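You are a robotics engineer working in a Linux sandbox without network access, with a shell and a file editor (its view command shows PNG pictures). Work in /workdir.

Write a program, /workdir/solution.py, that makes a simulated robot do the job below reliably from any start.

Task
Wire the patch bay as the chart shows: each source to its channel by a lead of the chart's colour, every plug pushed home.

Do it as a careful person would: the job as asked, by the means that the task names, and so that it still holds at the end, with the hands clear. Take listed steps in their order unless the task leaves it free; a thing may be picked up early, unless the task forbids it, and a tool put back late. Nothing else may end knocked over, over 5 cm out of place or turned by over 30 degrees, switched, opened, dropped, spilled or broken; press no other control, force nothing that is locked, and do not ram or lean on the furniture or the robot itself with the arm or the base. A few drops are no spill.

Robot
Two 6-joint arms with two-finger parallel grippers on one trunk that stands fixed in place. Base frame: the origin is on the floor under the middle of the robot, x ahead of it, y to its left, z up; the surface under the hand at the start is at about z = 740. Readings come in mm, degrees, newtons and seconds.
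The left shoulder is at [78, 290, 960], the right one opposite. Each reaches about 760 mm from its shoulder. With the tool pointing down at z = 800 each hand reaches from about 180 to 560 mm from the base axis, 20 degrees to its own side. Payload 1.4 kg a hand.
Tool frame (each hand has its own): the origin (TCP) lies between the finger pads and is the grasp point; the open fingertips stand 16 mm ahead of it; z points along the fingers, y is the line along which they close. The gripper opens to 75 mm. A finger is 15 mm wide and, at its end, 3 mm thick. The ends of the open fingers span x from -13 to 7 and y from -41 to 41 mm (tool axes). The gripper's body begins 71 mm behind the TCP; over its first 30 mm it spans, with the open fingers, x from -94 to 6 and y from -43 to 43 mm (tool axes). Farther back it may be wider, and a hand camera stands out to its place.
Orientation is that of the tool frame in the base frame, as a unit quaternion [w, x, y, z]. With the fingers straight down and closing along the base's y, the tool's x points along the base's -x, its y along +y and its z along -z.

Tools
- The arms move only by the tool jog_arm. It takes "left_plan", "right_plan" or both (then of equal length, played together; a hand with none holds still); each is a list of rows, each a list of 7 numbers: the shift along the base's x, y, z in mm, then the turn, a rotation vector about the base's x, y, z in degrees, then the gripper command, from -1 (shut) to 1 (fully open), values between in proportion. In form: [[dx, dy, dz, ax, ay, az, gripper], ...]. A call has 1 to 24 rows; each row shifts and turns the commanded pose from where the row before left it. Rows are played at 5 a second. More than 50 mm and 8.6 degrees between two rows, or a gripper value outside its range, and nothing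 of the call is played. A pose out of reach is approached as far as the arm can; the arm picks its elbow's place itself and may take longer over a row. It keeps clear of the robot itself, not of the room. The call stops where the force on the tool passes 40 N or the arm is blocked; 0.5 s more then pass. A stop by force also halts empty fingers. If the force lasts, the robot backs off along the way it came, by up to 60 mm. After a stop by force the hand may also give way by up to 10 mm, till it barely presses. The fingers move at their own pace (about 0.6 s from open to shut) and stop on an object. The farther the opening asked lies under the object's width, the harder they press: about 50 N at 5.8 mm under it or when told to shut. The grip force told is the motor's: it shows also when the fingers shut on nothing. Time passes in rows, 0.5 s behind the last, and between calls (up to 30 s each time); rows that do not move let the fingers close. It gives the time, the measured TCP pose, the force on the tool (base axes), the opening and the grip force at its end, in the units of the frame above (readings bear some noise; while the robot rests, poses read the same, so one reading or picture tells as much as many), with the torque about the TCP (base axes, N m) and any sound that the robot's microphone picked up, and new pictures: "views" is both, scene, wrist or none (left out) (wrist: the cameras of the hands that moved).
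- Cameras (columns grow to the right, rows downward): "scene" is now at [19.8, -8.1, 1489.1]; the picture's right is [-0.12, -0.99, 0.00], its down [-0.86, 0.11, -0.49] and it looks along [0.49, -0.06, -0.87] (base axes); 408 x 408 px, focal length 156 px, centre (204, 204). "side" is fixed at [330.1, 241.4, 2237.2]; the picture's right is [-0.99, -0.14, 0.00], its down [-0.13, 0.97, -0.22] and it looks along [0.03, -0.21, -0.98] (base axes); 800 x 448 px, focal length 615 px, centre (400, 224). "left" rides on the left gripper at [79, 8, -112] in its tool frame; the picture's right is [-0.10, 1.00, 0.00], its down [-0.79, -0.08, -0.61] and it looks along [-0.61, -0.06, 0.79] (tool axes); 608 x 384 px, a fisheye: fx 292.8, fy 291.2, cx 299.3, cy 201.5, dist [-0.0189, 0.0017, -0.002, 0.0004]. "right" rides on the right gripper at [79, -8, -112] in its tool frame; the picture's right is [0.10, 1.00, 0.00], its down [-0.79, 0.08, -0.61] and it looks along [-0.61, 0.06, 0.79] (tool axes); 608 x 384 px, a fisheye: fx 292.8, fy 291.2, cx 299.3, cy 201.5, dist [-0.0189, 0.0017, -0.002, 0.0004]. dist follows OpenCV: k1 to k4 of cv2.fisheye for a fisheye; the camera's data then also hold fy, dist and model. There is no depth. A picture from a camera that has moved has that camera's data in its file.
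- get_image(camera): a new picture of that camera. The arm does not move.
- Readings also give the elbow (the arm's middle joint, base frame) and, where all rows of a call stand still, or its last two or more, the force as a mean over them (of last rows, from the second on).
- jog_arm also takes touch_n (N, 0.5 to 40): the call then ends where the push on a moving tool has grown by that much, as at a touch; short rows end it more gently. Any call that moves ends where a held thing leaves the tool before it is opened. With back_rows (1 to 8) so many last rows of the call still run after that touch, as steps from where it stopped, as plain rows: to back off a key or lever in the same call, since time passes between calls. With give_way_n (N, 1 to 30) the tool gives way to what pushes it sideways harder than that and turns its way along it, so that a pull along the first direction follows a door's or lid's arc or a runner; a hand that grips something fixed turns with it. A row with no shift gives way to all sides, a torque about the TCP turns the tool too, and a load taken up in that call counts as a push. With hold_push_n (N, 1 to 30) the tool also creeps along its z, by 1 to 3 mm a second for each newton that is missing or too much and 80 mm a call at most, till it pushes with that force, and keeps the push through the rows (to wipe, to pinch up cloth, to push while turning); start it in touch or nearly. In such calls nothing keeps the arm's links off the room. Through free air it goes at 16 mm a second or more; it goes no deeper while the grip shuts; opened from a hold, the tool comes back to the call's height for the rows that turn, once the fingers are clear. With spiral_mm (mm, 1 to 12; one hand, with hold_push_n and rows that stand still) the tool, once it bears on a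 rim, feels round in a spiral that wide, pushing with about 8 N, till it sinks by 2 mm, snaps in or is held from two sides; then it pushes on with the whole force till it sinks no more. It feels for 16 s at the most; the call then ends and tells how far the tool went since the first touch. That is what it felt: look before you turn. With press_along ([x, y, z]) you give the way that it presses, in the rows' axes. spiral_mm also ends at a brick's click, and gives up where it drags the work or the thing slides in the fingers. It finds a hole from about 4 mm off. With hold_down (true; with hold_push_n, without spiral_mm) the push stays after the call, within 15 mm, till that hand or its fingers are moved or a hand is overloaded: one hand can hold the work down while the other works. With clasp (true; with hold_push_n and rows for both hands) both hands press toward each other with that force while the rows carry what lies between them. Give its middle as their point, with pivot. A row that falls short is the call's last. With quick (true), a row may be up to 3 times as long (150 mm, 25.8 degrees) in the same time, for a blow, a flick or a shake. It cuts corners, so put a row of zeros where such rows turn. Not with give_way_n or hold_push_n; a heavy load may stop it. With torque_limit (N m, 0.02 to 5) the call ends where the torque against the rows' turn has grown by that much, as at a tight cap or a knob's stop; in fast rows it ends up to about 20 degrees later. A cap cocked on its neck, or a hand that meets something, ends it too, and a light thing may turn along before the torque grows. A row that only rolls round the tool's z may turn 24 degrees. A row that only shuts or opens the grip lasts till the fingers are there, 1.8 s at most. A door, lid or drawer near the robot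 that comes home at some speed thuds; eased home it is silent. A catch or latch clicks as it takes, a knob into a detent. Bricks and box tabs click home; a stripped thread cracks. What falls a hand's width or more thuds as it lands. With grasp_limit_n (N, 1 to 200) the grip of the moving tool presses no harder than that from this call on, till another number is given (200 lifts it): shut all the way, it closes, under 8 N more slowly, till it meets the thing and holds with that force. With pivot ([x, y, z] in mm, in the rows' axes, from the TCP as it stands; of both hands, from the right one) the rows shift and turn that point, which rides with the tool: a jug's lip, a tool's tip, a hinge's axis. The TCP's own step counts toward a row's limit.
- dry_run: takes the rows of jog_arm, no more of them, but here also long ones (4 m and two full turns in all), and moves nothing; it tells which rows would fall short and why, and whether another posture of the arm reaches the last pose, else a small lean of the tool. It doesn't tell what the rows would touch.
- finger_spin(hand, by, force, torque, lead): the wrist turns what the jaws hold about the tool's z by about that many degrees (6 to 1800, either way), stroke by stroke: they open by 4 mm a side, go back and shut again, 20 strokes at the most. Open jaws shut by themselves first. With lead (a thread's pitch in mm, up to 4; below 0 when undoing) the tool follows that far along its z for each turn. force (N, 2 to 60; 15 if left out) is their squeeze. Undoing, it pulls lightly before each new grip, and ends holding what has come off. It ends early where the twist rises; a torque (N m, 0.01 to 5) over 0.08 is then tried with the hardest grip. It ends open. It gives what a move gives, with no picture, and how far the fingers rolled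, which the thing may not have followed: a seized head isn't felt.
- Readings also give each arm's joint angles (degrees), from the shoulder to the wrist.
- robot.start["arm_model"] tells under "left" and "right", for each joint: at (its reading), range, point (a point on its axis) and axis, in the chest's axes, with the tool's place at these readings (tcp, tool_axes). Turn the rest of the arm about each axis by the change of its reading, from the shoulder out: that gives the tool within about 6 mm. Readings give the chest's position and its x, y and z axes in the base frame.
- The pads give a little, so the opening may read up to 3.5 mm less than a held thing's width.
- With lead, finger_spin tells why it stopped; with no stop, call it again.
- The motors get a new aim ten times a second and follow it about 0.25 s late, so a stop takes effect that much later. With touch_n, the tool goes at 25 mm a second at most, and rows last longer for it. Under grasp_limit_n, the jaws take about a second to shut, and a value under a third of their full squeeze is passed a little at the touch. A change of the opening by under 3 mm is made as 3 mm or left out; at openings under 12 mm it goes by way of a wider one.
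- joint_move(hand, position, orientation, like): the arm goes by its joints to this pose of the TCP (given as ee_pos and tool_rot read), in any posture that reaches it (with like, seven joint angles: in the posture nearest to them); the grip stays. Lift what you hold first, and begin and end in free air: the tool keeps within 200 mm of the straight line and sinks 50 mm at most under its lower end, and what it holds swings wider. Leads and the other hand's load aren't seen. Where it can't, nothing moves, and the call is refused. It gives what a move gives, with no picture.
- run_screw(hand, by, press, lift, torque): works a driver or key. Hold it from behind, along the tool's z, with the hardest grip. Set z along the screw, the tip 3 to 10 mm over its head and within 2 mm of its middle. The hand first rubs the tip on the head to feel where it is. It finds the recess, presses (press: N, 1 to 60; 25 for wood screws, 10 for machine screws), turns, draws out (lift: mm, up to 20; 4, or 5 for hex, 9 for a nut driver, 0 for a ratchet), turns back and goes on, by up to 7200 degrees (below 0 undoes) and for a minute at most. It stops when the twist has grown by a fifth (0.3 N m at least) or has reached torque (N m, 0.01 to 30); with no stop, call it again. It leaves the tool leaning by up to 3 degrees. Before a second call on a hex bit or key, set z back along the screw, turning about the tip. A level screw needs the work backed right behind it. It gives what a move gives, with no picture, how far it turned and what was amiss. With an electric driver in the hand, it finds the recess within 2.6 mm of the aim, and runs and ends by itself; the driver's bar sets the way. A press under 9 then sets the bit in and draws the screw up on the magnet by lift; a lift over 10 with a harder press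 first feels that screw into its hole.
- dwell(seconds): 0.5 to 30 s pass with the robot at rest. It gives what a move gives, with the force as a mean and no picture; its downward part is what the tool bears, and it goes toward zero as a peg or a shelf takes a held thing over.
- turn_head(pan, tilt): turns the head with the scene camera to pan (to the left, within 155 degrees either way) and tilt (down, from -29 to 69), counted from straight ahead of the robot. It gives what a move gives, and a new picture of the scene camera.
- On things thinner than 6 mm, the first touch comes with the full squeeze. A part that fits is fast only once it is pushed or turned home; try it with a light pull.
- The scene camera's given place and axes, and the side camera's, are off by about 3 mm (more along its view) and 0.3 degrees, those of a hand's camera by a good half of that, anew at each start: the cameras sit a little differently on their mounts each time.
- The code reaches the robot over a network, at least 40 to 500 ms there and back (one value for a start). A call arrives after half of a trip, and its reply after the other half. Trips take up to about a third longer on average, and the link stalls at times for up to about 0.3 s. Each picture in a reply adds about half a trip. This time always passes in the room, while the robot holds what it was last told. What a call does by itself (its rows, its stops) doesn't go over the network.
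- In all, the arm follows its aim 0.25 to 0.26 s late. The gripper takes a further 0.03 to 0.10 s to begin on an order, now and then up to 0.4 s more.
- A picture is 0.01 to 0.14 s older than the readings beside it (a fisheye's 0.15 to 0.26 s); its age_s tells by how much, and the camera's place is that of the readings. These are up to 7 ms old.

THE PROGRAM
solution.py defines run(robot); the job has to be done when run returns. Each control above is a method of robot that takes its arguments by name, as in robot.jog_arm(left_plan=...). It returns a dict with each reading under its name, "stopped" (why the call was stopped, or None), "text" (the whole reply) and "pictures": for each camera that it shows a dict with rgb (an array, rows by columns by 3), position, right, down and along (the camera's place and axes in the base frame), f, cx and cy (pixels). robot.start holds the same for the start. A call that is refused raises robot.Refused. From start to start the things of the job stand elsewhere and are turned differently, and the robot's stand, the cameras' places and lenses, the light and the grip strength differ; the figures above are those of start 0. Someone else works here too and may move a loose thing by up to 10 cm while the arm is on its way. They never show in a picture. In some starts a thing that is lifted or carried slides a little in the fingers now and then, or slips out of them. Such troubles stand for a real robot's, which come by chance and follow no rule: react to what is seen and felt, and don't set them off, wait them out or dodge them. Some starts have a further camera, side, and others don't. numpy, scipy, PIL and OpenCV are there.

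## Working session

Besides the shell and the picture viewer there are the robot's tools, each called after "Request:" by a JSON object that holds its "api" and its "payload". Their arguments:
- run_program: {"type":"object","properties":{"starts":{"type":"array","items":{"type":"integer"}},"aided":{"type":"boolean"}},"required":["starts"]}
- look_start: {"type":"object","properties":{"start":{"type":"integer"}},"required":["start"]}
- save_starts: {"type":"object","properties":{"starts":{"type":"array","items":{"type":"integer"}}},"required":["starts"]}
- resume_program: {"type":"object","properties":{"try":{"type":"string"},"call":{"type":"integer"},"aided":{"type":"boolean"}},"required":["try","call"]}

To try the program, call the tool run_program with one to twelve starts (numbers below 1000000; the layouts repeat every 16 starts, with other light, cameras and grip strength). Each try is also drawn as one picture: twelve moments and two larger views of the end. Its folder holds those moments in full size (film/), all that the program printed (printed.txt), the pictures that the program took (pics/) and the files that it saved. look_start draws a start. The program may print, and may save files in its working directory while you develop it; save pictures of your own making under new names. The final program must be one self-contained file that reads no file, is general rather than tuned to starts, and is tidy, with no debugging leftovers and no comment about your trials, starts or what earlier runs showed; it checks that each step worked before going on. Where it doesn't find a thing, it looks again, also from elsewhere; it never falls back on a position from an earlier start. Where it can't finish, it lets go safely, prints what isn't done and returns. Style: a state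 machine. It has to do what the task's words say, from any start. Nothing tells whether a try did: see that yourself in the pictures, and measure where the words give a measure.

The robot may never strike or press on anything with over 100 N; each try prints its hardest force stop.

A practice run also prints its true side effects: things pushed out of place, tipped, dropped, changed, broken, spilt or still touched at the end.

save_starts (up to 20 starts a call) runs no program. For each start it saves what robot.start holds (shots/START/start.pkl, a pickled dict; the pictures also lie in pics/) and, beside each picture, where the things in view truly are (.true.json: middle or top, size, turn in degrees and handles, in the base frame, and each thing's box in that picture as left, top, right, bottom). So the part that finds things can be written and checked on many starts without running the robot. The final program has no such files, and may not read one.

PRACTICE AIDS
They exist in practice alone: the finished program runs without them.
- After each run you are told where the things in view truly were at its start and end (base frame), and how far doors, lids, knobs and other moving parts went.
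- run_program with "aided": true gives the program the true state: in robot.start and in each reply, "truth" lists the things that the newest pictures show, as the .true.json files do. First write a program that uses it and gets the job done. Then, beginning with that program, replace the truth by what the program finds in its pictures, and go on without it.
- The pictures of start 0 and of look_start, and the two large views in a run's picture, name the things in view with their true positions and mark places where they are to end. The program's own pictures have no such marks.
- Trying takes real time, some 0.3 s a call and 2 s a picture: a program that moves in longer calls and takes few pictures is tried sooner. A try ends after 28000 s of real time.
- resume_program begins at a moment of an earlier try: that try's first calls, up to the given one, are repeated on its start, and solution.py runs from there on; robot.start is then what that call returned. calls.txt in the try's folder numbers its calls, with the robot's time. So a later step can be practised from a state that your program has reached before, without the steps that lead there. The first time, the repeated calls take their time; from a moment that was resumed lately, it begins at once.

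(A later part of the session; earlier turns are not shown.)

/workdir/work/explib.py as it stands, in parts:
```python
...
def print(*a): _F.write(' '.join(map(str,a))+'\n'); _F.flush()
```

View /workdir/runs/023_start321/film.png

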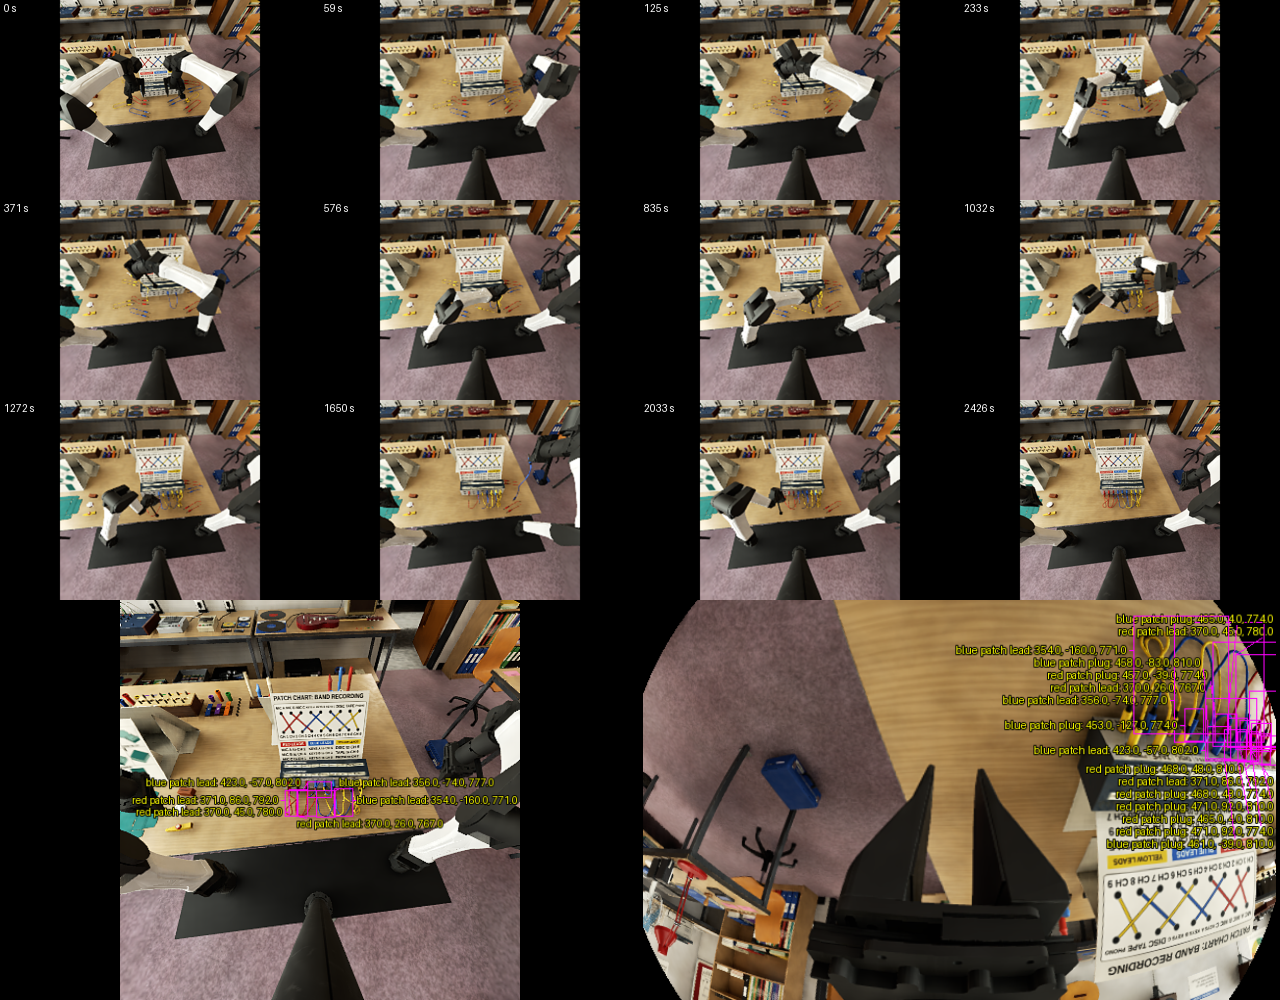

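```bash
cd /workdir && ls -la runs/*/log.pkl | awk '{print $5,$9}' | tail -8; ls work/first*.pkl | wc -l; awk -F'[[ ]' '$2>=476 && $2<=533' runs/023_start321/out.txt | grep -v "relax\|STATE" | cut -c1-215
```

```text
7656764 runs/014_start6/log.pkl
4643102 runs/014_start7/log.pkl
8061523 runs/014_start9/log.pkl
1328 runs/015_start11/log.pkl
3372592 runs/017_start3/log.pkl
1166907 runs/018_start3/log.pkl
40525087 runs/020_start5/log.pkl
10366580 runs/021_start7/log.pkl
16
[476 1278s]   l enter_state/enter/settle [398.1 -50.3 783.8] [ -0.3  39.6 -47. ] lag [-0.3 -0.4 -1.3  1.5 -0.1 -1.1] F [-3.12, 1.49, 2.0] w 12.4 PIC  
[476 1278s] TIP 12 [-8.8 -3.4 -1.9] held [-3.9  0.5 -0.4] pitch 0.6 yaw -0.1 q 0.82 dir [-2.3 -0.9] bay [464.9 -99.2 795.4] -0.4
[477 1281s]   l enter_state/enter/settle [400.1 -45.2 786.7] [  0.6  40.  -47. ] lag [-0.4  0.2 -1.9  1.7 -0.1 -1.2] F [-2.64, 1.38, 1.35] w 12.4 PIC  
[477 1281s] TIP 12 [-5.9  2.9 -0.3] held [-2.5  0.5 -0.7] pitch 1.1 yaw -0.1 q 0.82 dir [ 0.  -0.2] bay [465.3 -99.1 796.4] -0.3
[478 1284s]   l enter_state/enter/settle [402.8 -49.4 790.6] [  0.5  39.8 -47. ] lag [-0.4  0.3 -1.3  0.8 -0.2 -1.2] F [-3.25, 1.91, 2.0] w 12.4 PIC  
[478 1284s] TIP 12 [-3.7 -1.5  2.8] held [-2.4  0.5 -0.8] pitch 0.9 yaw 0.1 q 0.83 dir [-0.4 -0.9] bay [466.  -99.2 796.7] -0.2
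[479 1288s]   l enter_state/enter/settle [403.4 -47.7 790.1] [ -0.2  41.1 -47.4] lag [-0.4  0.4 -1.3  1.3 -0.3 -1.1] F [-3.65, 1.51, 2.48] w 12.4 PIC  
[479 1288s] TIP 12 [-3.3  0.   3.3] held [-2.6  0.5 -0.7] pitch 0.9 yaw 0.0 q 0.80 dir [-0.3  0.6] bay [466.2 -99.  796.6] -0.1
[480 1289s]   l enter_state/enter [409.6 -47.8 790.4] [ -0.4  40.7 -47.3] lag [-0.5  0.7 -1.5  1.  -0.2 -1. ] F [-3.7, 1.3, 2.8] w 12.4   
[481 1291s]   l enter_state/enter/press [414.8 -45.9 783.1] [  0.3  38.6 -46.4] lag [-1.5 -0.6 -1.8 -3.3  4.9 -0.6] F [-6.1, -1.21, -0.53] w 12.4 PIC  
[481 1291s] TIP 12 [10.5 -0.4  0. ] held [-2.5  0.4 -0.8] pitch 0.8 yaw -0.1 q 0.83 dir [-2.1 -0.3] bay [463.5 -98.  791.1] -0.4
[482 1297s]   r seat/hold_bay/move/follow [ 506.  -168.5  900.2] [88.3  9.8  0.9] lag [ 0.2  0.5 -0.1 -0.   0.7  0.5] F [-8.4, -3.5, -1.6] w 0.0   
[483 1299s]   r seat/hold_bay/move/follow [ 504.1 -170.4  858.9] [87.3  9.5  1.2] lag [-0.6  1.1  1.9 -3.3  0.5 -1.8] F [2.8, 3.6, 10.1] w 0.0   
[484 1300s]   r seat_state/seat/hold_bay/press [ 501.5 -171.9  850.1] [89.2  7.5  2. ] lag [-0.1  8.6  5.5 -2.  -2.2  0.1] F [-3.1, -0.7, 28.6] w 0.0   
[485 1304s]   l seat_state/seat/press [424.1 -44.7 783.5] [  0.2  39.  -46.5] lag [-4.  -1.3 -4.2 -9.5 13.2 -0.9] F [-15.23, -0.61, 0.91] w 12.4 PIC  
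[485 1304s] TIP 12 [15.5 -0.6  0.2] held [-3.   0.4 -0.4] pitch 0.1 yaw -0.2 q 0.85 dir [-4.  -0.8] bay [467.8 -96.8 791.7] 0.2
[486 1309s]   l seat_state/seat/press [427.4 -44.  783.4] [  0.5  38.8 -46.8] lag [ -5.7  -1.6  -6.  -12.4  17.1  -1.4] F [-21.4, -0.96, 1.21] w 12.4 PIC  
[486 1309s] TIP 12 [17.2 -0.7  0. ] held [-2.7  0.4 -0.6] pitch 0.9 yaw -0.1 q 0.83 dir [-3.5 -0.5] bay [470.  -95.7 791.9] 0.7
[487 1313s]   l seat_state/seat/press [433.8 -43.3 783.5] [  1.1  39.  -47.1] lag [ -6.3  -2.1  -6.  -13.9  18.5  -1.5] F [-24.57, -3.27, -1.51] w 12.4 PIC  
[487 1313s] TIP 12 [20.7 -0.4  0.3] held [-2.8  0.4 -0.6] pitch 0.9 yaw -0.2 q 0.86 dir [-1.7 -0.2] bay [472.8 -94.4 792.2] 0.4
[488 1318s]   l seat_state/seat/press [437.3 -42.  783.4] [  0.8  39.3 -46.8] lag [ -6.3  -1.7  -6.4 -14.4  18.5  -0.7] F [-27.18, -1.26, 0.69] w 12.4 PIC  
[488 1318s] TIP 12 [21.8 -0.2  0.3] held [-2.7  0.4 -0.6] pitch 0.7 yaw -0.1 q 0.85 dir [-1.1 -0.2] bay [474.9 -93.3 792.1] -0.2
[489 1322s]   l seat_state/seat/press [439.4 -41.3 783.4] [  0.4  39.6 -46.7] lag [ -6.2  -1.8  -6.5 -14.5  18.4  -0.7] F [-25.53, -2.38, 0.03] w 12.4 PIC  
[489 1322s] TIP 12 [22.2 -0.3  0.2] held [-2.7  0.4 -0.6] pitch 0.5 yaw -0.2 q 0.83 dir [-1.  -0.2] bay [476.2 -92.6 792.2] -0.5
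[490 1327s]   l seat_state/seat/press [441.1 -40.8 783.1] [ -0.2  40.1 -46.6] lag [ -6.2  -2.   -6.6 -14.3  18.3  -0.6] F [-27.15, -1.08, 0.69] w 12.4 PIC  
[490 1327s] TIP 12 [22.1 -0.2  0.5] held [-3.4  0.4 -0.5] pitch 0.4 yaw -0.3 q 0.83 dir [-1.2  0.5] bay [477.1 -92.4 792.2] -0.9
[491 1331s]   l seat_state/seat/press [443.2 -40.5 782.9] [ -0.6  40.7 -46.6] lag [ -6.2  -2.   -6.6 -14.3  17.9  -0.8] F [-27.26, -2.3, 0.55] w 12.4 PIC  
[491 1331s] TIP 12 [22.8 -0.   0.7] held [-3.6  0.4 -0.4] pitch 0.4 yaw -0.2 q 0.84 dir [-0.5  1.2] bay [478.2 -92.  792.2] -1.1
[492 1336s]   l seat_state/seat/press [443.6 -40.6 782.6] [ -0.6  40.8 -46.5] lag [ -6.4  -1.8  -6.8 -14.4  17.6  -1. ] F [-29.65, -0.68, 2.09] w 12.4 PIC  
[492 1336s] TIP 12 [22.8 -0.   0.7] held [-3.8  0.4 -0.3] pitch 0.3 yaw -0.2 q 0.85 dir [-0.6  1.3] bay [478.4 -92.  792. ] -1.1
[497 1346s]   r seat/let_go_bay/move/follow [ 297.  -480.6 1012.4] [-15.2  14.9   0.4] lag [ 0.1 -1.  -1.3  0.7  1.   0.9] F [0.8, 0.4, -2.7] w 0.0   
[498 1348s]   l check_state/release/grip [437.6 -41.4 784.2] [ -3.2  42.6 -46.1] lag [-0.1  0.  -0.6  0.6 -0.1 -0.1] F [0.58, -0.2, 1.35] w 20.4   
[499 1350s]   l check_state/release/follow [412.3  -3.6 839.1] [ -3.1  42.3 -46.1] lag [-0.4 -1.8 -0.3  2.2 -0.3 -1. ] F [2.13, -2.74, -2.8] w 20.4 PIC  
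[499 1350s] DEPTH 12 23.69265839384383
[500 1353s]   l regrip_state/regrip/move/follow [432.5  -2.6 822.1] [  0.7  39.4 -47.8] lag [-0.5  0.6 -1.8 -0.2 -0.4  0.2] F [-3.3, 1.9, 3.1] w 23.6   
[501 1356s]   l regrip_state/regrip/settle [435.  -23.8 805.1] [ -0.3  40.2 -48.6] lag [ 0.6  0.6 -1.7  0.   1.   0.2] F [-2.11, 2.96, 2.89] w 23.6 PIC  
[502 1359s]   l regrip_state/regrip/settle [430.6 -40.9 782.5] [ -3.3  41.4 -46.8] lag [ 0.7  0.6 -1.6 -0.6  1.   0.4] F [-3.3, 4.8, 3.7] w 23.6   
[503 1360s]   l regrip_state/regrip/grip [430.9 -42.5 783.8] [ -3.4  41.6 -47.2] lag [ 0.6  0.6 -1.5 -0.3  1.   0.3] F [-3.3, 4.02, 4.34] w 12.4 PIC  
[503 1360s] TIP 12 [24.7  0.   0.2] held [ 1.9  0.4 -1.9] pitch 1.0 yaw 0.1 q 0.83 dir [2.  0.8] bay [466.8 -96.1 791.9] -4.0
[504 1366s]   r seat/hold_bay/move/follow [ 505.3 -168.   899.4] [88.7 10.1  0.6] lag [ 0.2  1.2 -1.4  0.4  0.8  0.8] F [-7.7, -3.1, -2.3] w 0.0   
[505 1368s]   r seat/hold_bay/move/follow [ 504.  -171.7  859. ] [86.6  9.6  1.2] lag [-0.4  1.2  1.7 -3.1  0.5  0.1] F [0.6, 0.4, 7.8] w 0.0   
[506 1370s]   r seat_state/seat/hold_bay/press [ 500.8 -174.8  850.2] [87.2  8.2  2.2] lag [-0.4  8.9  5.  -1.6 -1.5  0.3] F [-0.4, -0.4, 28.8] w 0.0   
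[507 1374s]   l seat_state/seat/press [437.5 -41.  783.3] [ -1.2  39.8 -48.8] lag [-3.1 -1.3 -5.1 -9.8 13.  -0.7] F [-16.72, 4.35, 1.81] w 12.4 PIC  
[507 1374s] TIP 12 [26.3 -0.1  0.3] held [ 2.2  0.5 -1.9] pitch 1.5 yaw 0.1 q 0.82 dir [0.2 1.3] bay [474.  -94.1 792.1] -1.8
[508 1378s]   l seat_state/seat/press [442.2 -39.6 782.9] [ -1.   40.3 -48.7] lag [ -5.5  -1.5  -6.5 -12.4  16.   -1.1] F [-27.3, -0.7, 2.26] w 12.4 PIC  
[508 1378s] TIP 12 [27.3 -0.1  0.3] held [ 1.8  0.5 -1.8] pitch 1.3 yaw 0.0 q 0.82 dir [0.1 1.6] bay [477.8 -92.4 791.9] -1.4
[509 1383s]   l seat_state/seat/press [443.8 -39.4 782.5] [ -1.3  41.  -48.7] lag [ -6.4  -1.7  -7.5 -13.1  17.6  -1.2] F [-31.99, 0.96, 4.36] w 12.4 PIC  
[509 1383s] TIP 12 [28.3 -0.1  0.4] held [ 2.1  0.5 -1.9] pitch 1.3 yaw 0.0 q 0.82 dir [0.5 2.3] bay [478.8 -91.9 792. ] -1.3
[510 1387s]   l seat_state/seat/press [446.2 -38.5 782.6] [ -1.7  41.4 -48.6] lag [ -6.1  -1.6  -7.1 -13.9  18.3  -0.9] F [-28.23, -0.78, 2.55] w 12.4 PIC  
[510 1387s] TIP 12 [28.7 -0.2  0.5] held [ 1.6  0.4 -1.9] pitch 0.9 yaw -0.0 q 0.82 dir [0.4 2.4] bay [480.1 -91.2 792.1] -1.8
[515 1398s]   r seat/let_go_bay/move/follow [ 296.6 -479.6 1012.1] [-15.2  14.9   0.4] lag [ 0.1 -0.8 -1.6  0.8  0.9  0.8] F [-1.3, 1.4, -3.1] w 0.0   
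[516 1399s]   l check_state/release/grip [440.  -40.8 785.3] [ -4.9  42.8 -48.4] lag [ 0.   0.1 -0.3  0.2  0.4 -0. ] F [-0.38, 0.1, 0.48] w 20.4   
[517 1402s]   l check_state/release/follow [413.5  -3.5 839.9] [ -5.2  42.3 -48.5] lag [-0.4 -1.9 -0.2  2.1 -0.  -0.9] F [2.33, -2.49, -3.4] w 20.4 PIC  
[517 1402s] DEPTH 12 27.712918401777074
[518 1404s]   l regrip_state/regrip/move/follow [440.7  -3.8 823.8] [ -3.  42. -47.] lag [-0.6  0.7 -1.8  1.8  0.7 -0.9] F [-4.2, 1.6, 1.7] w 23.6   
[519 1407s]   l regrip_state/regrip/settle [438.4 -26.  802.7] [ -2.5  41.3 -47.3] lag [ 0.5  0.7 -1.9 -0.2  0.9  0.3] F [-2.58, 3.18, 2.82] w 23.6 PIC  
[520 1410s]   l regrip_state/regrip/settle [438.3 -38.8 784.1] [ -4.3  42.  -47. ] lag [ 0.9  0.9 -1.9 -0.2  0.8  0.5] F [-3.7, 6.1, 4.2] w 23.4   
[521 1412s]   l regrip_state/regrip/grip [438.1 -40.9 785. ] [ -3.7  41.6 -47.5] lag [ 0.6  0.9 -1.6 -0.2  0.6  0.2] F [-4.39, 5.9, 4.96] w 12.4 PIC  
[521 1412s] TIP 12 [28.4  0.3  0.4] held [ 1.2  0.4 -3.2] pitch 1.5 yaw 0.1 q 0.84 dir [2.8 1.4] bay [469.1 -95.4 792.5] -4.5
[522 1418s]   r seat/hold_bay/move/follow [ 510.6 -186.9  898.1] [88.5 10.5 -0.6] lag [ 0.3  1.  -1.4 -0.4  0.8  0.7] F [-7.4, -2.7, -0.6] w 0.0   
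[523 1419s]   r seat/hold_bay/move/follow [ 503.7 -190.6  858.6] [85.7  9.9  0.9] lag [-0.4  1.5  1.1 -2.3  0.6 -0.1] F [2.5, 1.9, 7.4] w 0.0   
[524 1421s]   r seat_state/seat/hold_bay/press [ 499.5 -193.9  850.2] [85.   8.5  2. ] lag [-0.4  8.9  4.9 -1.2 -1.4 -0.7] F [-1.7, 1.1, 28.6] w 0.0   
[525 1425s]   l seat_state/seat/press [444.  -39.9 783.8] [ -1.1  40.5 -48.4] lag [-3.7 -1.  -5.7 -9.5 11.  -0.8] F [-26.47, 5.87, 5.85] w 12.4 PIC  
[525 1425s] TIP 12 [28.3  0.3  0.4] held [ 0.8  0.5 -3. ] pitch 1.2 yaw 0.2 q 0.85 dir [2.1 1.9] bay [476.9 -93.2 792. ] -2.4
[526 1430s]   l seat_state/seat/press [448.8 -38.  783.7] [ -1.5  41.  -48.2] lag [ -5.2  -1.2  -6.6 -12.8  16.3  -0.7] F [-29.15, 3.18, 4.27] w 12.4 PIC  
[526 1430s] TIP 12 [28.8  0.2  0.6] held [ 1.   0.4 -3.2] pitch 1.3 yaw -0.1 q 0.82 dir [2.1 2.6] bay [481.1 -91.3 792.1] -2.6
[531 1440s]   r seat/let_go_bay/move/follow [ 298.5 -478.6 1012.3] [-14.8  14.7   0.7] lag [-0.1 -1.2 -1.   0.5  1.2  0.8] F [-0.6, -0.3, -3.4] w 0.0   
[532 1442s]   l check_state/release/grip [443.1 -39.8 785.4] [ -5.6  43.4 -47.3] lag [-0.1  0.  -0.3  0.3  0.2  0.1] F [-0.06, 0.1, 1.08] w 20.4   
[533 1444s]   l check_state/release/follow [418.3  -3.6 841.9] [ -6.2  43.6 -47.4] lag [-0.6 -1.9 -0.   2.3 -0.2 -0.9] F [2.34, -2.51, -3.4] w 20.4 PIC  
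[533 1444s] DEPTH 12 28.092555765914824
```

```bash
cd /workdir && cat > work/t70.py <<'E'
import re,glob,sys,numpy as np,collections
rows=[]
for f in sorted(sum([glob.glob('runs/%s_*/out.txt'%r) for r in sys.argv[1:]],[])):
    st=None; cur=None
    for l in open(f):
        m=re.match(r'\[(\d+) (\d+)s\] (\S+) ?(.*)',l)
        if not m: continue
        c,t,k,r=m.groups()
        if k=='MOVE': mv=r.split()[0]; col=r.split()[2]; first=True
        if k=='STATE':
            st=r
            if r=='seat_state': cur=dict(run=f[5:-8],call=int(c),mv=mv,col=col,first=first,d=[],dir=[],x=[],D=None); rows.append(cur); first=False
        if k=='TIP' and st=='seat_state':
            v=re.findall(r'\[(.*?)\]',r); cur['d'].append(float(v[0].split()[0])); cur['dir'].append([float(x) for x in v[2].split()]); cur['x'].append(float(v[1].split()[0]))
        if k=='DEPTH' and st=='check_state' and cur and cur['D'] is None and 'None' not in r: cur['D']=float(r.split()[1])
def n(r):
    return next((i+1 for i,d in enumerate(r['d']) if d>29),len(r['d'])+1)
by=collections.defaultdict(list)
for r in rows:
    if r['first'] and r['d']: by[r['run']].append(r)
st=collections.defaultdict(list); Ds=collections.defaultdict(list)
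for run,rs in by.items():
    base=np.percentile([n(r) for r in rs],30)
    print(run,''.join(str(n(r)) for r in rs))
    for r in rs:
        key=r['mv'][0]+r['mv'][2:]; st[key].append(n(r)-base)
        if r['D'] and r['D']>27: Ds[key].append(r['D'])
for k in sorted(st): print(k,len(st[k]),'mean extra %.2f'%np.mean(st[k]),'jam',sum(x>=2 for x in st[k]),'D',np.round(np.percentile(Ds[k] or [0],[5,25,50,75,95]),1))
for rs in by.values():
  base=np.percentile([n(r) for r in rs],30)
  for r in rs:
    if n(r)-base>=3: print(r['run'],r['call'],r['mv'],r['col'],np.round(r['d']).astype(int),'dir',np.round(np.mean(r['dir'][:3],0),1),'x',r['x'][0],r['x'][-1],r['D'] and round(r['D'],1))
E
python3 work/t70.py 020 022 023
```

```text
020_start0 221213222122222112
020_start11 211212234222342321
020_start12 22221312
020_start3 2222212322222222
020_start5 222
020_start7 12132142221122222
022_start161 521
022_start162 22222122332222221
022_start164 212251122222129522
022_start165 222322121112232242
022_start166 222223212222512322
022_start168 325222527322122132
022_start169 222212321322222342
022_start170 12221122222252222
022_start172 1122123
022_start173 22312125222222323
022_start174 22213323222122221
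022_start175 132322322213233221
023_start321 922322234192221343
023_start332 111222221211223212
Ll+0 40 mean extra 0.04 jam 2 D [29.4 30.2 30.5 30.9 31.2]
Ll-22 3 mean extra 0.33 jam 0 D [30.7 30.7 30.7 31.3 31.8]
Ll-47 23 mean extra 1.05 jam 6 D [29.4 31.3 31.8 32.1 32.7]
Lr+0 58 mean extra 0.46 jam 5 D [29.5 30.  30.3 30.6 31.2]
Lr+22 1 mean extra 1.00 jam 0 D [30.4 30.4 30.4 30.4 30.4]
Lr+47 18 mean extra 0.18 jam 2 D [27.7 28.9 29.3 29.5 30.1]
Lr-22 1 mean extra 0.00 jam 0 D [30.2 30.2 30.2 30.2 30.2]
Lr-47 6 mean extra -0.17 jam 0 D [27.3 27.7 29.4 30.5 31.5]
Ul+0 35 mean extra -0.07 jam 0 D [29.4 30.2 30.6 31.3 31.6]
Ul-22 5 mean extra -0.60 jam 0 D [29.9 30.8 31.3 31.4 31.5]
Ul-47 2 mean extra 0.50 jam 0 D [32.2 32.2 32.2 32.2 32.2]
Ur+0 105 mean extra 0.22 jam 6 D [29.1 29.8 30.2 30.6 31.1]
Ur+22 3 mean extra -0.33 jam 0 D [29.7 29.9 30.1 30.6 30.9]
Ur+47 2 mean extra -0.50 jam 0 D [29.4 29.9 30.5 31.  31.5]
022_start161 41 L8r+0 blue [20 24 26 28 29 29] dir [ 0.4 -0.3] x 0.4 -0.9 27.9
022_start164 157 L5l-47 yellow [23 26 28 28] dir [ 0.9 -0.1] x -4.5 -4.6 26.6
022_start164 635 L8r+0 blue [17 19 20 21 21 22 23 24] dir [-0.1 -1.9] x -5.5 -8.3 22.7
022_start164 684 U6r+0 blue [19 21 21 26 30 31] dir [-0.3 -1.2] x -3.1 -7.8 30.3
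022_start166 440 L7r+47 yellow [20 23 24 27 29 32 30] dir [-1.8 -1.3] x -6.4 -7.5 29.3
022_start168 95 L4r+47 red [19 26 28 29] dir [-1.   1.5] x -2.5 -1.3 27.8
022_start168 265 U8r+0 yellow [18 28 29 29] dir [-0.5 -1.8] x 9.2 9.7 30.5
022_start168 368 U9r+0 yellow [20 21 22 23 26 27 31 30] dir [-0.6 -1.2] x 1.1 -0.6 30.2
022_start170 464 L1l-47 red [18 23 26 28 32 34] dir [-1.4  0.9] x 2.5 2.3 30.0
022_start173 309 L1l+0 red [21 27 27 29 31 35] dir [-1.8 -0.2] x 6.3 5.9 28.0
023_start321 44 L8r+0 blue [18 21 20 22 22 23 25 27] dir [-0.6 -1.9] x 3.5 1.5 25.7
023_start321 481 L4l-47 red [16 17 21 22 22 22 23 23] dir [-3.1 -0.5] x -3.0 -3.8 23.7
```

```bash
cd /workdir && awk -F'[[ ]' '$2>=556 && $2<=628' runs/023_start321/out.txt | grep -v "STATE\|TIP" | cut -c1-330 | awk 'NR<=16 || NR>=70'; echo; awk -F'[[ ]' '$2>=517 && $2<=534' runs/023_start332/out.txt | grep -v "STATE\|TIP" | cut -c1-330
```

```text
[556 1501s]   l seat/hold_bay/move/follow [515.6 101.1 858.5] [-91.8  40.2  -0.1] lag [-0.7  2.4 -0.1 -1.3 -0.3 -1.7] F [-1.4, -1.2, 4.5] w 0.0   
[557 1503s]   l seat_state/seat/hold_bay/press [515.  100.8 851.1] [-93.7  40.3   0.7] lag [ 0.6  9.9  5.   4.5 11.9  0.3] F [-2.7, 2.2, 29.7] w 0.0   
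[558 1507s]   r seat_state/seat/press [447.9  42.9 825.7] [-5.5 40.2 -0.5] lag [ -4.   -1.   -1.3 -12.7  10.   -0.7] F [-12.77, 5.12, 2.2] w 12.4 PIC  
[559 1512s]   r seat_state/seat/press [459.2  41.2 825.5] [-6.  40.8 -0.9] lag [ -5.5  -1.2  -2.5 -16.   13.3  -0.5] F [-15.64, 6.72, 0.49] w 12.4 PIC  
[560 1516s]   r seat_state/seat/press [460.4  40.3 825.7] [-5.8 39.9 -2.4] lag [ -6.6  -0.9  -2.5 -19.2  14.2  -0.6] F [-20.88, 8.17, 5.24] w 12.4 PIC  
[561 1518s]   r seat_state/seat/let_go_bay/relax [456.3  44.7 826.9] [-2.4 39.6 -3.5] lag [-0.6  0.2 -0.4  0.1  0.8  0.5] F [-3.7, 1.0, 3.5] w 12.4   
[562 1519s]   r seat_state/seat/let_go_bay/relax [457.1  44.9 827.6] [-3.5 40.  -2.8] lag [-0.1  0.1 -0.2  0.1  0.1  0. ] F [-0.7, 2.7, 2.8] w 12.4   
[563 1521s]   l seat_state/seat/let_go_bay/relax [518.8  96.3 860.7] [-91.9  41.4   0.7] lag [ 0.   0.7  0.6  0.7  0.9 -0.2] F [1.6, 0.8, 5.8] w 0.0   
[564 1522s]   l seat_state/seat/let_go_bay/relax [517.5  97.6 859.2] [-92.6  41.1   0.7] lag [ 0.  -0.   0.1 -0.   0.2  0. ] F [2.6, 0.4, 2.8] w 0.0   
[565 1524s]   l seat/let_go_bay/move/follow [506.2 112.4 899.8] [-88.6  39.6  -0.4] lag [-0.5 -1.  -0.6  0.2  0.5  0.4] F [6.3, -1.7, -0.3] w 0.0   ['left hand out of reach, approached as far as the arm can: row 4 (row 4: the arm would meet the other arm; short by 10.0 mm and 4.0 degrees)']
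[565 1524s] PRINT SEAT: the left arm: the arm would meet the other arm
[566 1525s]   r recover_state/let_go_bay/relax [456.7  43.7 827.4] [-3.6 40.  -3. ] lag [-0.  0. -0. -0. -0. -0.] F [-0.8, 1.4, 2.6] w 12.4   
[567 1526s]   r recover_state/let_go_bay/relax [456.7  43.8 827.3] [-3.6 40.  -3. ] lag [-0. -0.  0. -0. -0. -0.] F [-2.0, 0.3, 1.6] w 12.4   
[568 1528s]   l recover_state/let_go_bay/relax [504.  112.7 895.5] [-86.4  38.8  -1.9] lag [-0.3  0.  -0.9  0.8 -0.1 -0.3] F [3.4, -0.9, -0.1] w 0.0   
[569 1529s]   l recover_state/let_go_bay/relax [504.2 112.1 894.3] [-86.   39.3  -1.9] lag [-0.   0.1 -0.7  1.   0.1 -0.4] F [3.4, -0.1, 1.2] w 0.0   
[570 1530s]   l recover_state/let_go_bay/move/follow [505.5 111.3 893.6] [-87.9  39.6  -0.9] lag [-0.1 -0.4 -1.3  1.5  0.4  0.3] F [0.5, 0.6, -1.6] w 0.0   ['left hand out of reach, approached as far as the arm can: row 1 (row 1: the arm would meet the other arm; short by 27.0 mm and 3.0 degrees)']
[615 1588s]   l recover_state/let_go_bay/move/follow [420.2 137.2 844. ] [-83.7  37.8 -10. ] lag [-0.3  0.3 -3.3  2.7  0.5  0.3] F [1.5, -0.7, -1.3] w 0.0   ['left hand out of reach, approached as far as the arm can: row 1 (row 1: the arm would meet the other arm; short by 7.0 mm and 1.0 degrees)']
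[615 1588s] PRINT RECOVER: the left arm: the arm would meet the other arm
[616 1590s]   r recover_state/let_go_bay/relax [456.8  43.8 827.3] [-3.6 39.9 -3. ] lag [0. 0. 0. 0. 0. 0.] F [-0.69, -0.04, 0.37] w 12.4   
[617 1591s]   r recover_state/let_go_bay/relax [456.8  43.8 827.3] [-3.6 39.9 -3. ] lag [0. 0. 0. 0. 0. 0.] F [-0.58, -0.05, 0.32] w 12.4   
[618 1593s]   l recover_state/let_go_bay/relax [408.7 140.5 835.6] [-81.7  36.1 -12.6] lag [-0.2  0.1 -2.   0.8 -0.1 -0.3] F [4.9, 0.4, -0.4] w 0.0   
[619 1594s]   l recover_state/let_go_bay/relax [400.6 142.3 828.7] [-83.   36.1 -13. ] lag [-0.1 -0.  -1.7  0.4  0.1  0.1] F [4.8, -0.6, -0.3] w 0.0   
[620 1595s]   l recover_state/let_go_bay/move/follow [396.2 145.5 845.7] [-82.2  35.8 -13.1] lag [-0.3 -0.5 -3.5  2.7  0.6  0.3] F [-1.1, 0.4, -2.1] w 0.0   ['left hand out of reach, approached as far as the arm can: row 2 (row 2: the arm would meet the other arm; short by 24.0 mm and 3.0 degrees)']
[620 1595s] PRINT RECOVER: the left arm: the arm would meet the other arm
[621 1596s]   r recover_state/let_go_bay/relax [456.9  43.9 827.3] [-3.5 39.9 -3. ] lag [ 0.  0. -0.  0.  0.  0.] F [-0.67, -0.01, 0.58] w 12.4   
[622 1598s]   r recover_state/let_go_bay/relax [456.8  43.8 827.3] [-3.6 39.9 -3. ] lag [0. 0. 0. 0. 0. 0.] F [-0.5, -0.2, 0.8] w 12.4   
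[623 1599s]   l recover_state/let_go_bay/relax [386.8 147.4 838.7] [-80.8  34.7 -14.7] lag [-0.1  0.1 -2.1  1.1  0.1 -0.1] F [2.7, -0.3, -0.4] w 0.0   
[624 1600s]   l recover_state/let_go_bay/relax [377.2 150.4 829.8] [-81.6  34.4 -15.3] lag [-0.  -0.  -2.3  0.9  0.1  0.2] F [3.0, 0.0, -0.7] w 0.0   
[625 1604s]   l recover_state/let_go_bay/move/follow [ 292.   482.9 1006.4] [15.1 15.1  0.1] lag [ 0.6  2.1 -3.8  2.2  1.   1.7] F [-3.3, -2.1, -3.5] w 0.0   
[626 1606s]   r recover_state/release/grip [456.8  43.8 827.3] [-3.6 39.9 -3. ] lag [ 0. -0.  0. -0.  0. -0.] F [-0.71, -0.37, 0.15] w 21.4   
[627 1609s]   r recover_state/release/follow [432.4  45.1 898.7] [-3.7 38.9 -2.8] lag [ 0.6 -1.4 -1.3  0.9  1.5  0.5] F [0.72, -0.27, -2.53] w 21.4 PIC  
[628 1611s]   r view_jack/travel/move/follow [362.   41.6 894.6] [-2.  41.5  1.2] lag [0.4 0.9 0.1 0.  1.6 0.4] F [1.28, 1.32, 1.22] w 21.4 PIC  
[628 1611s] DEPTH 1 30.0949169143189
[628 1611s] MOVE L3r+0 right blue  from (17,-305,106) grip (42.0, 0, -30) cost 2.3 land (-120,193,60) cpu 0.4

[517 1328s]   l seat_state/seat/hold_bay/press [532.  172.  846.6] [-97.2  40.6   0.1] lag [-0.4  9.1  5.5 -0.2 13.6  0.1] F [-4.1, -1.0, 26.9] w 0.0   
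[518 1332s]   r seat_state/seat/press [454.6 116.7 822.1] [-10.3  40.4  -3. ] lag [-5.5 -1.7  2.6 -9.8 11.  -0.3] F [-12.23, 8.4, 2.35] w 12.2 PIC  
[519 1336s]   r seat_state/seat/press [466.9 113.8 821.9] [-11.2  41.   -2.9] lag [ -7.2  -2.2   3.  -12.9  15.2  -0.5] F [-19.27, 5.28, 2.24] w 12.2 PIC  
[520 1341s]   r seat_state/seat/press [467.8 110.8 821.2] [-11.   40.5  -4.1] lag [ -8.3  -2.    2.9 -15.4  16.2  -0.5] F [-24.15, 5.06, 1.47] w 12.2 PIC  
[521 1343s]   r seat_state/seat/let_go_bay/relax [462.9 116.  822.3] [-8.3 40.  -4.9] lag [-2.7 -0.1  0.2 -3.3  4.9  0.2] F [-7.9, 1.0, 1.6] w 12.2   ["right hand out of reach, approached as far as the arm can: row 4 (row 4: the arm can't take that pose from this posture; short by 8.0 mm and 2.0 degrees)"]
[522 1344s]   l seat_state/seat/let_go_bay [533.9 174.3 847. ] [-96.5  41.3  -0. ] lag [-2.2  9.6  4.6  1.5 14.4 -1.2] F [-3.8, -7.3, 25.7] w 0.0   
[523 1346s]   r seat_state/seat/let_go_bay/relax [464.5 121.3 825.1] [-8.8 41.1 -3.3] lag [ -0.3   9.7 -19.8  10.8   0.    0. ] F [1.0, 2.2, 0.8] w 12.2   
[524 1346s]   r seat_state/seat/let_go_bay/relax [463.  120.7 824.3] [-8.1 40.8 -3.9] lag [-0.1  0.1 -0.1  0.1  0.1  0.2] F [-0.5, -1.2, 1.3] w 12.2   
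[525 1348s]   l seat_state/seat/let_go_bay/relax [536.1 169.7 858.1] [-97.3  43.1   1.7] lag [-0.2  1.1 -0.1  0.3  1.1 -0.2] F [6.8, 0.5, 4.6] w 0.0   
[526 1349s]   l seat_state/seat/let_go_bay/relax [534.6 170.9 857.5] [-98.9  43.    2.3] lag [-0.  -0.1  0.2 -0.3  0.2  0.3] F [2.6, 0.0, 3.0] w 0.0   
[527 1351s]   l seat/let_go_bay/move/follow [512.4 200.5 908.3] [-88.6  40.1   1.6] lag [-0.4 -1.4  0.7 -1.1  0.7  0.8] F [7.3, 0.6, 0.9] w 0.0   ['left hand out of reach, approached as far as the arm can: row 5 (row 5: the arm would meet the other arm; short by 22.0 mm and 6.0 degrees)']
[527 1351s] PRINT SEAT: the left arm: the arm would meet the other arm
[528 1352s]   r recover_state/let_go_bay/relax [462.5 122.1 825.3] [-8.  40.9 -3.7] lag [-0.1  0.4 -0.7  0.5  0.1  0.2] F [0.7, 2.3, 0.8] w 12.2   
[529 1354s]   r recover_state/let_go_bay/relax [463.1 122.3 825.9] [-8.7 41.4 -3.2] lag [-0.1  0.8 -1.6  1.  -0.1  0. ] F [3.4, 5.2, 1.4] w 12.2   
[530 1355s]   l recover_state/let_go_bay/relax [516.  200.9 907.2] [-87.1  39.9   1.7] lag [-0.1 -0.1 -0.2  0.3  0.1 -0. ] F [-1.1, -0.3, -1.1] w 0.0   
[531 1356s]   l recover_state/let_go_bay/relax [515.2 200.5 907. ] [-87.5  39.6   1.7] lag [-0.1 -0.   0.   0.  -0.   0. ] F [2.7, -0.4, 0.2] w 0.0   
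[532 1361s]   l recover_state/let_go_bay/move/follow [ 299.9  479.2 1008. ] [15.  14.5  0. ] lag [-0.6  0.9 -1.   0.7  0.6  0.4] F [-3.8, -2.5, -3.9] w 0.0   
[533 1362s]   r recover_state/release/grip [461.1 119.3 820. ] [-8.4 41.4 -4.3] lag [-0.1  1.5 -4.3  2.2 -0.2  0.1] F [3.54, 5.32, -0.03] w 21.3   
[534 1365s]   r recover_state/release/follow [433.4 122.1 892.4] [-7.9 41.9 -3.3] lag [ 0.1 -1.4 -0.1  0.8  0.5  0.3] F [4.68, 6.41, 0.61] w 21.3 PIC  
```

```bash
cd /workdir && cat src/d_bay.py | sed -n 1,135p
```

```text
# ---------------------------------------------------------------------------
# The patch bay
# ---------------------------------------------------------------------------

def correlation(image, mask, template, least):
    """Normalised correlation of a template with the unmasked pixels; zero where under `least` of its contrast shows."""
    ones, template = np.ones_like(template), template - template.mean()
    count, a, aa, b, bb, ab = (cv2.matchTemplate(mask * weight, factor, cv2.TM_CCORR) for weight, factor in (
        (1, ones), (image, ones), (image ** 2, ones), (1, template), (1, template ** 2), (image, template)))
    count = np.maximum(count, 1)
    aa, bb = aa - a * a / count, bb - b * b / count
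    return (bb > least * np.sum(template ** 2)) * (ab - a * b / count) / np.sqrt(np.maximum(aa * bb, 1e-6))


class Panel:
    """The look of the bay's front, by which the bay's pose is found in a picture.

    At first it is a drawing of the jacks; later it is put together from pictures, so that the
    labels serve as well when the jacks are filled.
    """

    LEFT, TOP = 212, 98             # bay coordinates of the first pixel; a pixel is 1 mm
    SHAPE = (92, 425)

    def __init__(self):
        points = self.grid(0, 0)
        distance = np.linalg.norm(points[:, :, None] - JACKS, axis=-1).min(-1)
        self.texture = np.clip((distance - JACK_RING_RADIUS) / 2 + 0.5, 0, 1).astype(np.float32)
        self.patches = [(int(self.TOP - z) - 11, int(self.LEFT - y) - 13, 23, 27) for _, y, z in JACKS]

    def grid(self, rows, columns, step=1):
        """Bay coordinates of the texture's pixels and of so many more all round."""
        y, z = np.meshgrid(self.LEFT - np.arange(-columns, self.SHAPE[1] + columns, step),
                           self.TOP - np.arange(-rows, self.SHAPE[0] + rows, step))
        return np.stack([0.0 * y, y, z], -1)

    def learn(self, sightings):
        """Make the texture from views and the bay's pose in each, preferring the closest."""
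        total, weights = 0.0, 1e-12
        for view, bay in sightings:
            points = bay(self.grid(0, 0))
            uv, ray = view.project(points), points - view.camera.origin
            weight = view.clear(uv) * (100 * (ray @ bay.axes[:, 0]) / np.sum(ray * ray, -1)) ** 6
            shade = sample(view.layer("grey"), uv)
            total, weights = total + weight * shade / np.median(shade[weight > 0]), weights + weight
        self.texture = (total / weights).astype(np.float32)
        self.patches = self.patches[:len(JACKS)] + [
            (row, int(self.LEFT - y) + start, 15, 17)
            for y in JACKS[:COLUMNS, 1] for row in (2, 76) for start in (-21, -8, 5)]

    def search(self, view, guess, depths, yaws, rolls, reach):
        """Coarse poses of the bay, best first, within reach (up and sideways, mm) of those tried."""
        def detail(image):
            image = np.log(np.maximum(image, 0) + 0.15 * np.median(image) + 1e-3)
            return np.clip(cv2.GaussianBlur(image, (0, 0), 1.2) - cv2.GaussianBlur(image, (0, 0), 4), -0.3, 0.3)

        template, points, found = detail(self.texture[::3, ::3].copy()), self.grid(*reach, step=3), []
        for depth, yaw, roll in itertools.product(depths, yaws, rolls):
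            bay = guess.nudged(depth * guess.axes[:, 0], guess.axes @ [roll, 0, yaw])
            image = detail(sample(view.layer("grey"), view.project(bay(points))))
            _, score, _, (column, row) = cv2.minMaxLoc(cv2.matchTemplate(image, template, cv2.TM_CCOEFF_NORMED))
            found.append((score, bay.nudged(bay.axes @ [0, reach[1] - 3 * column, reach[0] - 3 * row])))
        return [bay for _, bay in sorted(found, key=lambda item: -item[0])]

    def matches(self, view, bay, reach, least=0.5):
        """The patches' middles in the bay's frame, the pixels where they show, and their numbers."""
        uv = view.project(bay(self.grid(reach, reach)))
        image = sample(view.layer("grey"), uv) / 100 - 1
        mask = np.float32(view.clear(uv) & (sample(view.layer("coloured"), uv) < 0.5))
        points, seen, numbers = [], [], []
        for number, (row, column, height, width) in enumerate(self.patches):
            window = np.s_[row:row + height + 2 * reach, column:column + width + 2 * reach]
            score = correlation(image[window], mask[window], self.texture[row:row + height, column:column + width], least)
            _, best, _, (x, y) = cv2.minMaxLoc(score)
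            if best < 0.8 or min(x, y) == 0 or max(x, y) == 2 * reach or not score[y - 1:y + 2, x - 1:x + 2].all():
                continue
            fine = [(a - c) / min(2 * (a - 2 * b + c), -1e-6) for a, b, c in (score[y, x - 1:x + 2], score[y - 1:y + 2, x])]
            point = np.array([0.0, self.LEFT - column - (width - 1) / 2, self.TOP - row - (height - 1) / 2])
            points.append(point)
            seen.append(point - [0, x + fine[0] - reach, y + fine[1] - reach])
            numbers.append(number)
        return np.reshape(points, (-1, 3)), view.project(bay(np.reshape(seen, (-1, 3)))), np.array(numbers, int)

    def fit(self, view, guess, spread=(15.0, 2.0)):
        """The bay's pose near a guess (within a spread of mm and degrees), and the numbers of the patches that agree."""
        x, eye, prior = np.zeros(6), view.camera.origin, np.repeat(spread, 3) ** -2
        for reach, scale in ((9, 2.0), (5, 0.7), (3, 0.35)):
            points, uv, numbers = self.matches(view, guess.nudged(x[:3], x[3:], eye), reach)
            if len(points) < 2:
                return guess, numbers[:0]
            for widening in (4, 2, 1, 1):
                steps = x + np.vstack([np.zeros(6), 0.05 * np.eye(6)])
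                pixels = np.array([view.project(guess.nudged(step[:3], step[3:], eye)(points)) for step in steps])
                error, slope = uv - pixels[0], (pixels[1:] - pixels[0]).reshape(6, -1).T / 0.05
                trust = np.repeat(1 / (1 + np.sum(error ** 2, -1) / (scale * widening) ** 2), 2) / 0.35 ** 2
                x = x + np.linalg.solve(slope.T @ (slope * trust[:, None]) + np.diag(prior),
                                        slope.T @ (trust * error.ravel()) - prior * x)
        bay = guess.nudged(x[:3], x[3:], eye)
        return bay, numbers[np.linalg.norm(uv - view.project(bay(points)), axis=-1) < 0.9]

    def best_fit(self, view, guesses):
        return max((self.fit(view, guess) for guess in guesses), key=lambda result: len(result[1]))

    def track(self, view, guess):
        """The bay's pose close to a guess, and how many patches agree with it."""
        bay, agreeing = self.fit(view, guess, (5.0, 1.5))
        if len(agreeing) < 15:
            other, more = self.best_fit(view, self.search(view, guess, (-10, 0, 10), (-3, 0, 3), (-3, 0, 3), (18, 18))[:3])
            if len(more) > len(agreeing) + 4:
                return other, len(more)
        return bay, len(agreeing)

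    def locate(self, view, guess):
        """The same where the bay may have been pushed aside."""
        bay, count = self.track(view, guess)
        if count < 20:
            wider = self.search(view, guess, range(-105, 106, 15), range(-20, 21, 5), (-2, 0, 2), (24, 135))
            bay = self.best_fit(view, [bay] + wider[:6])[0]
        bay, agreeing = self.best_fit(view, [bay.nudged(columns * JACK_PITCH * bay.axes[:, 1]) for columns in (0, -1, 1, -2, 2)])
        return bay, len(agreeing)


def jack_plug(bay, jack, colour, depth=PIN_LENGTH):
    """A plug in line with a jack, its tip so far in."""
    return Plug(colour, bay(JACKS[jack] + [depth - PIN_LENGTH - PLUG_HALF, 0, 0]), bay.axes[:, 0])


def jack_name(jack):
    return f"source {jack + 1}" if jack < COLUMNS else f"channel {jack - COLUMNS + 1}"


def upright(bay):
    """The nearest pose in which the bay stands on the table."""
```

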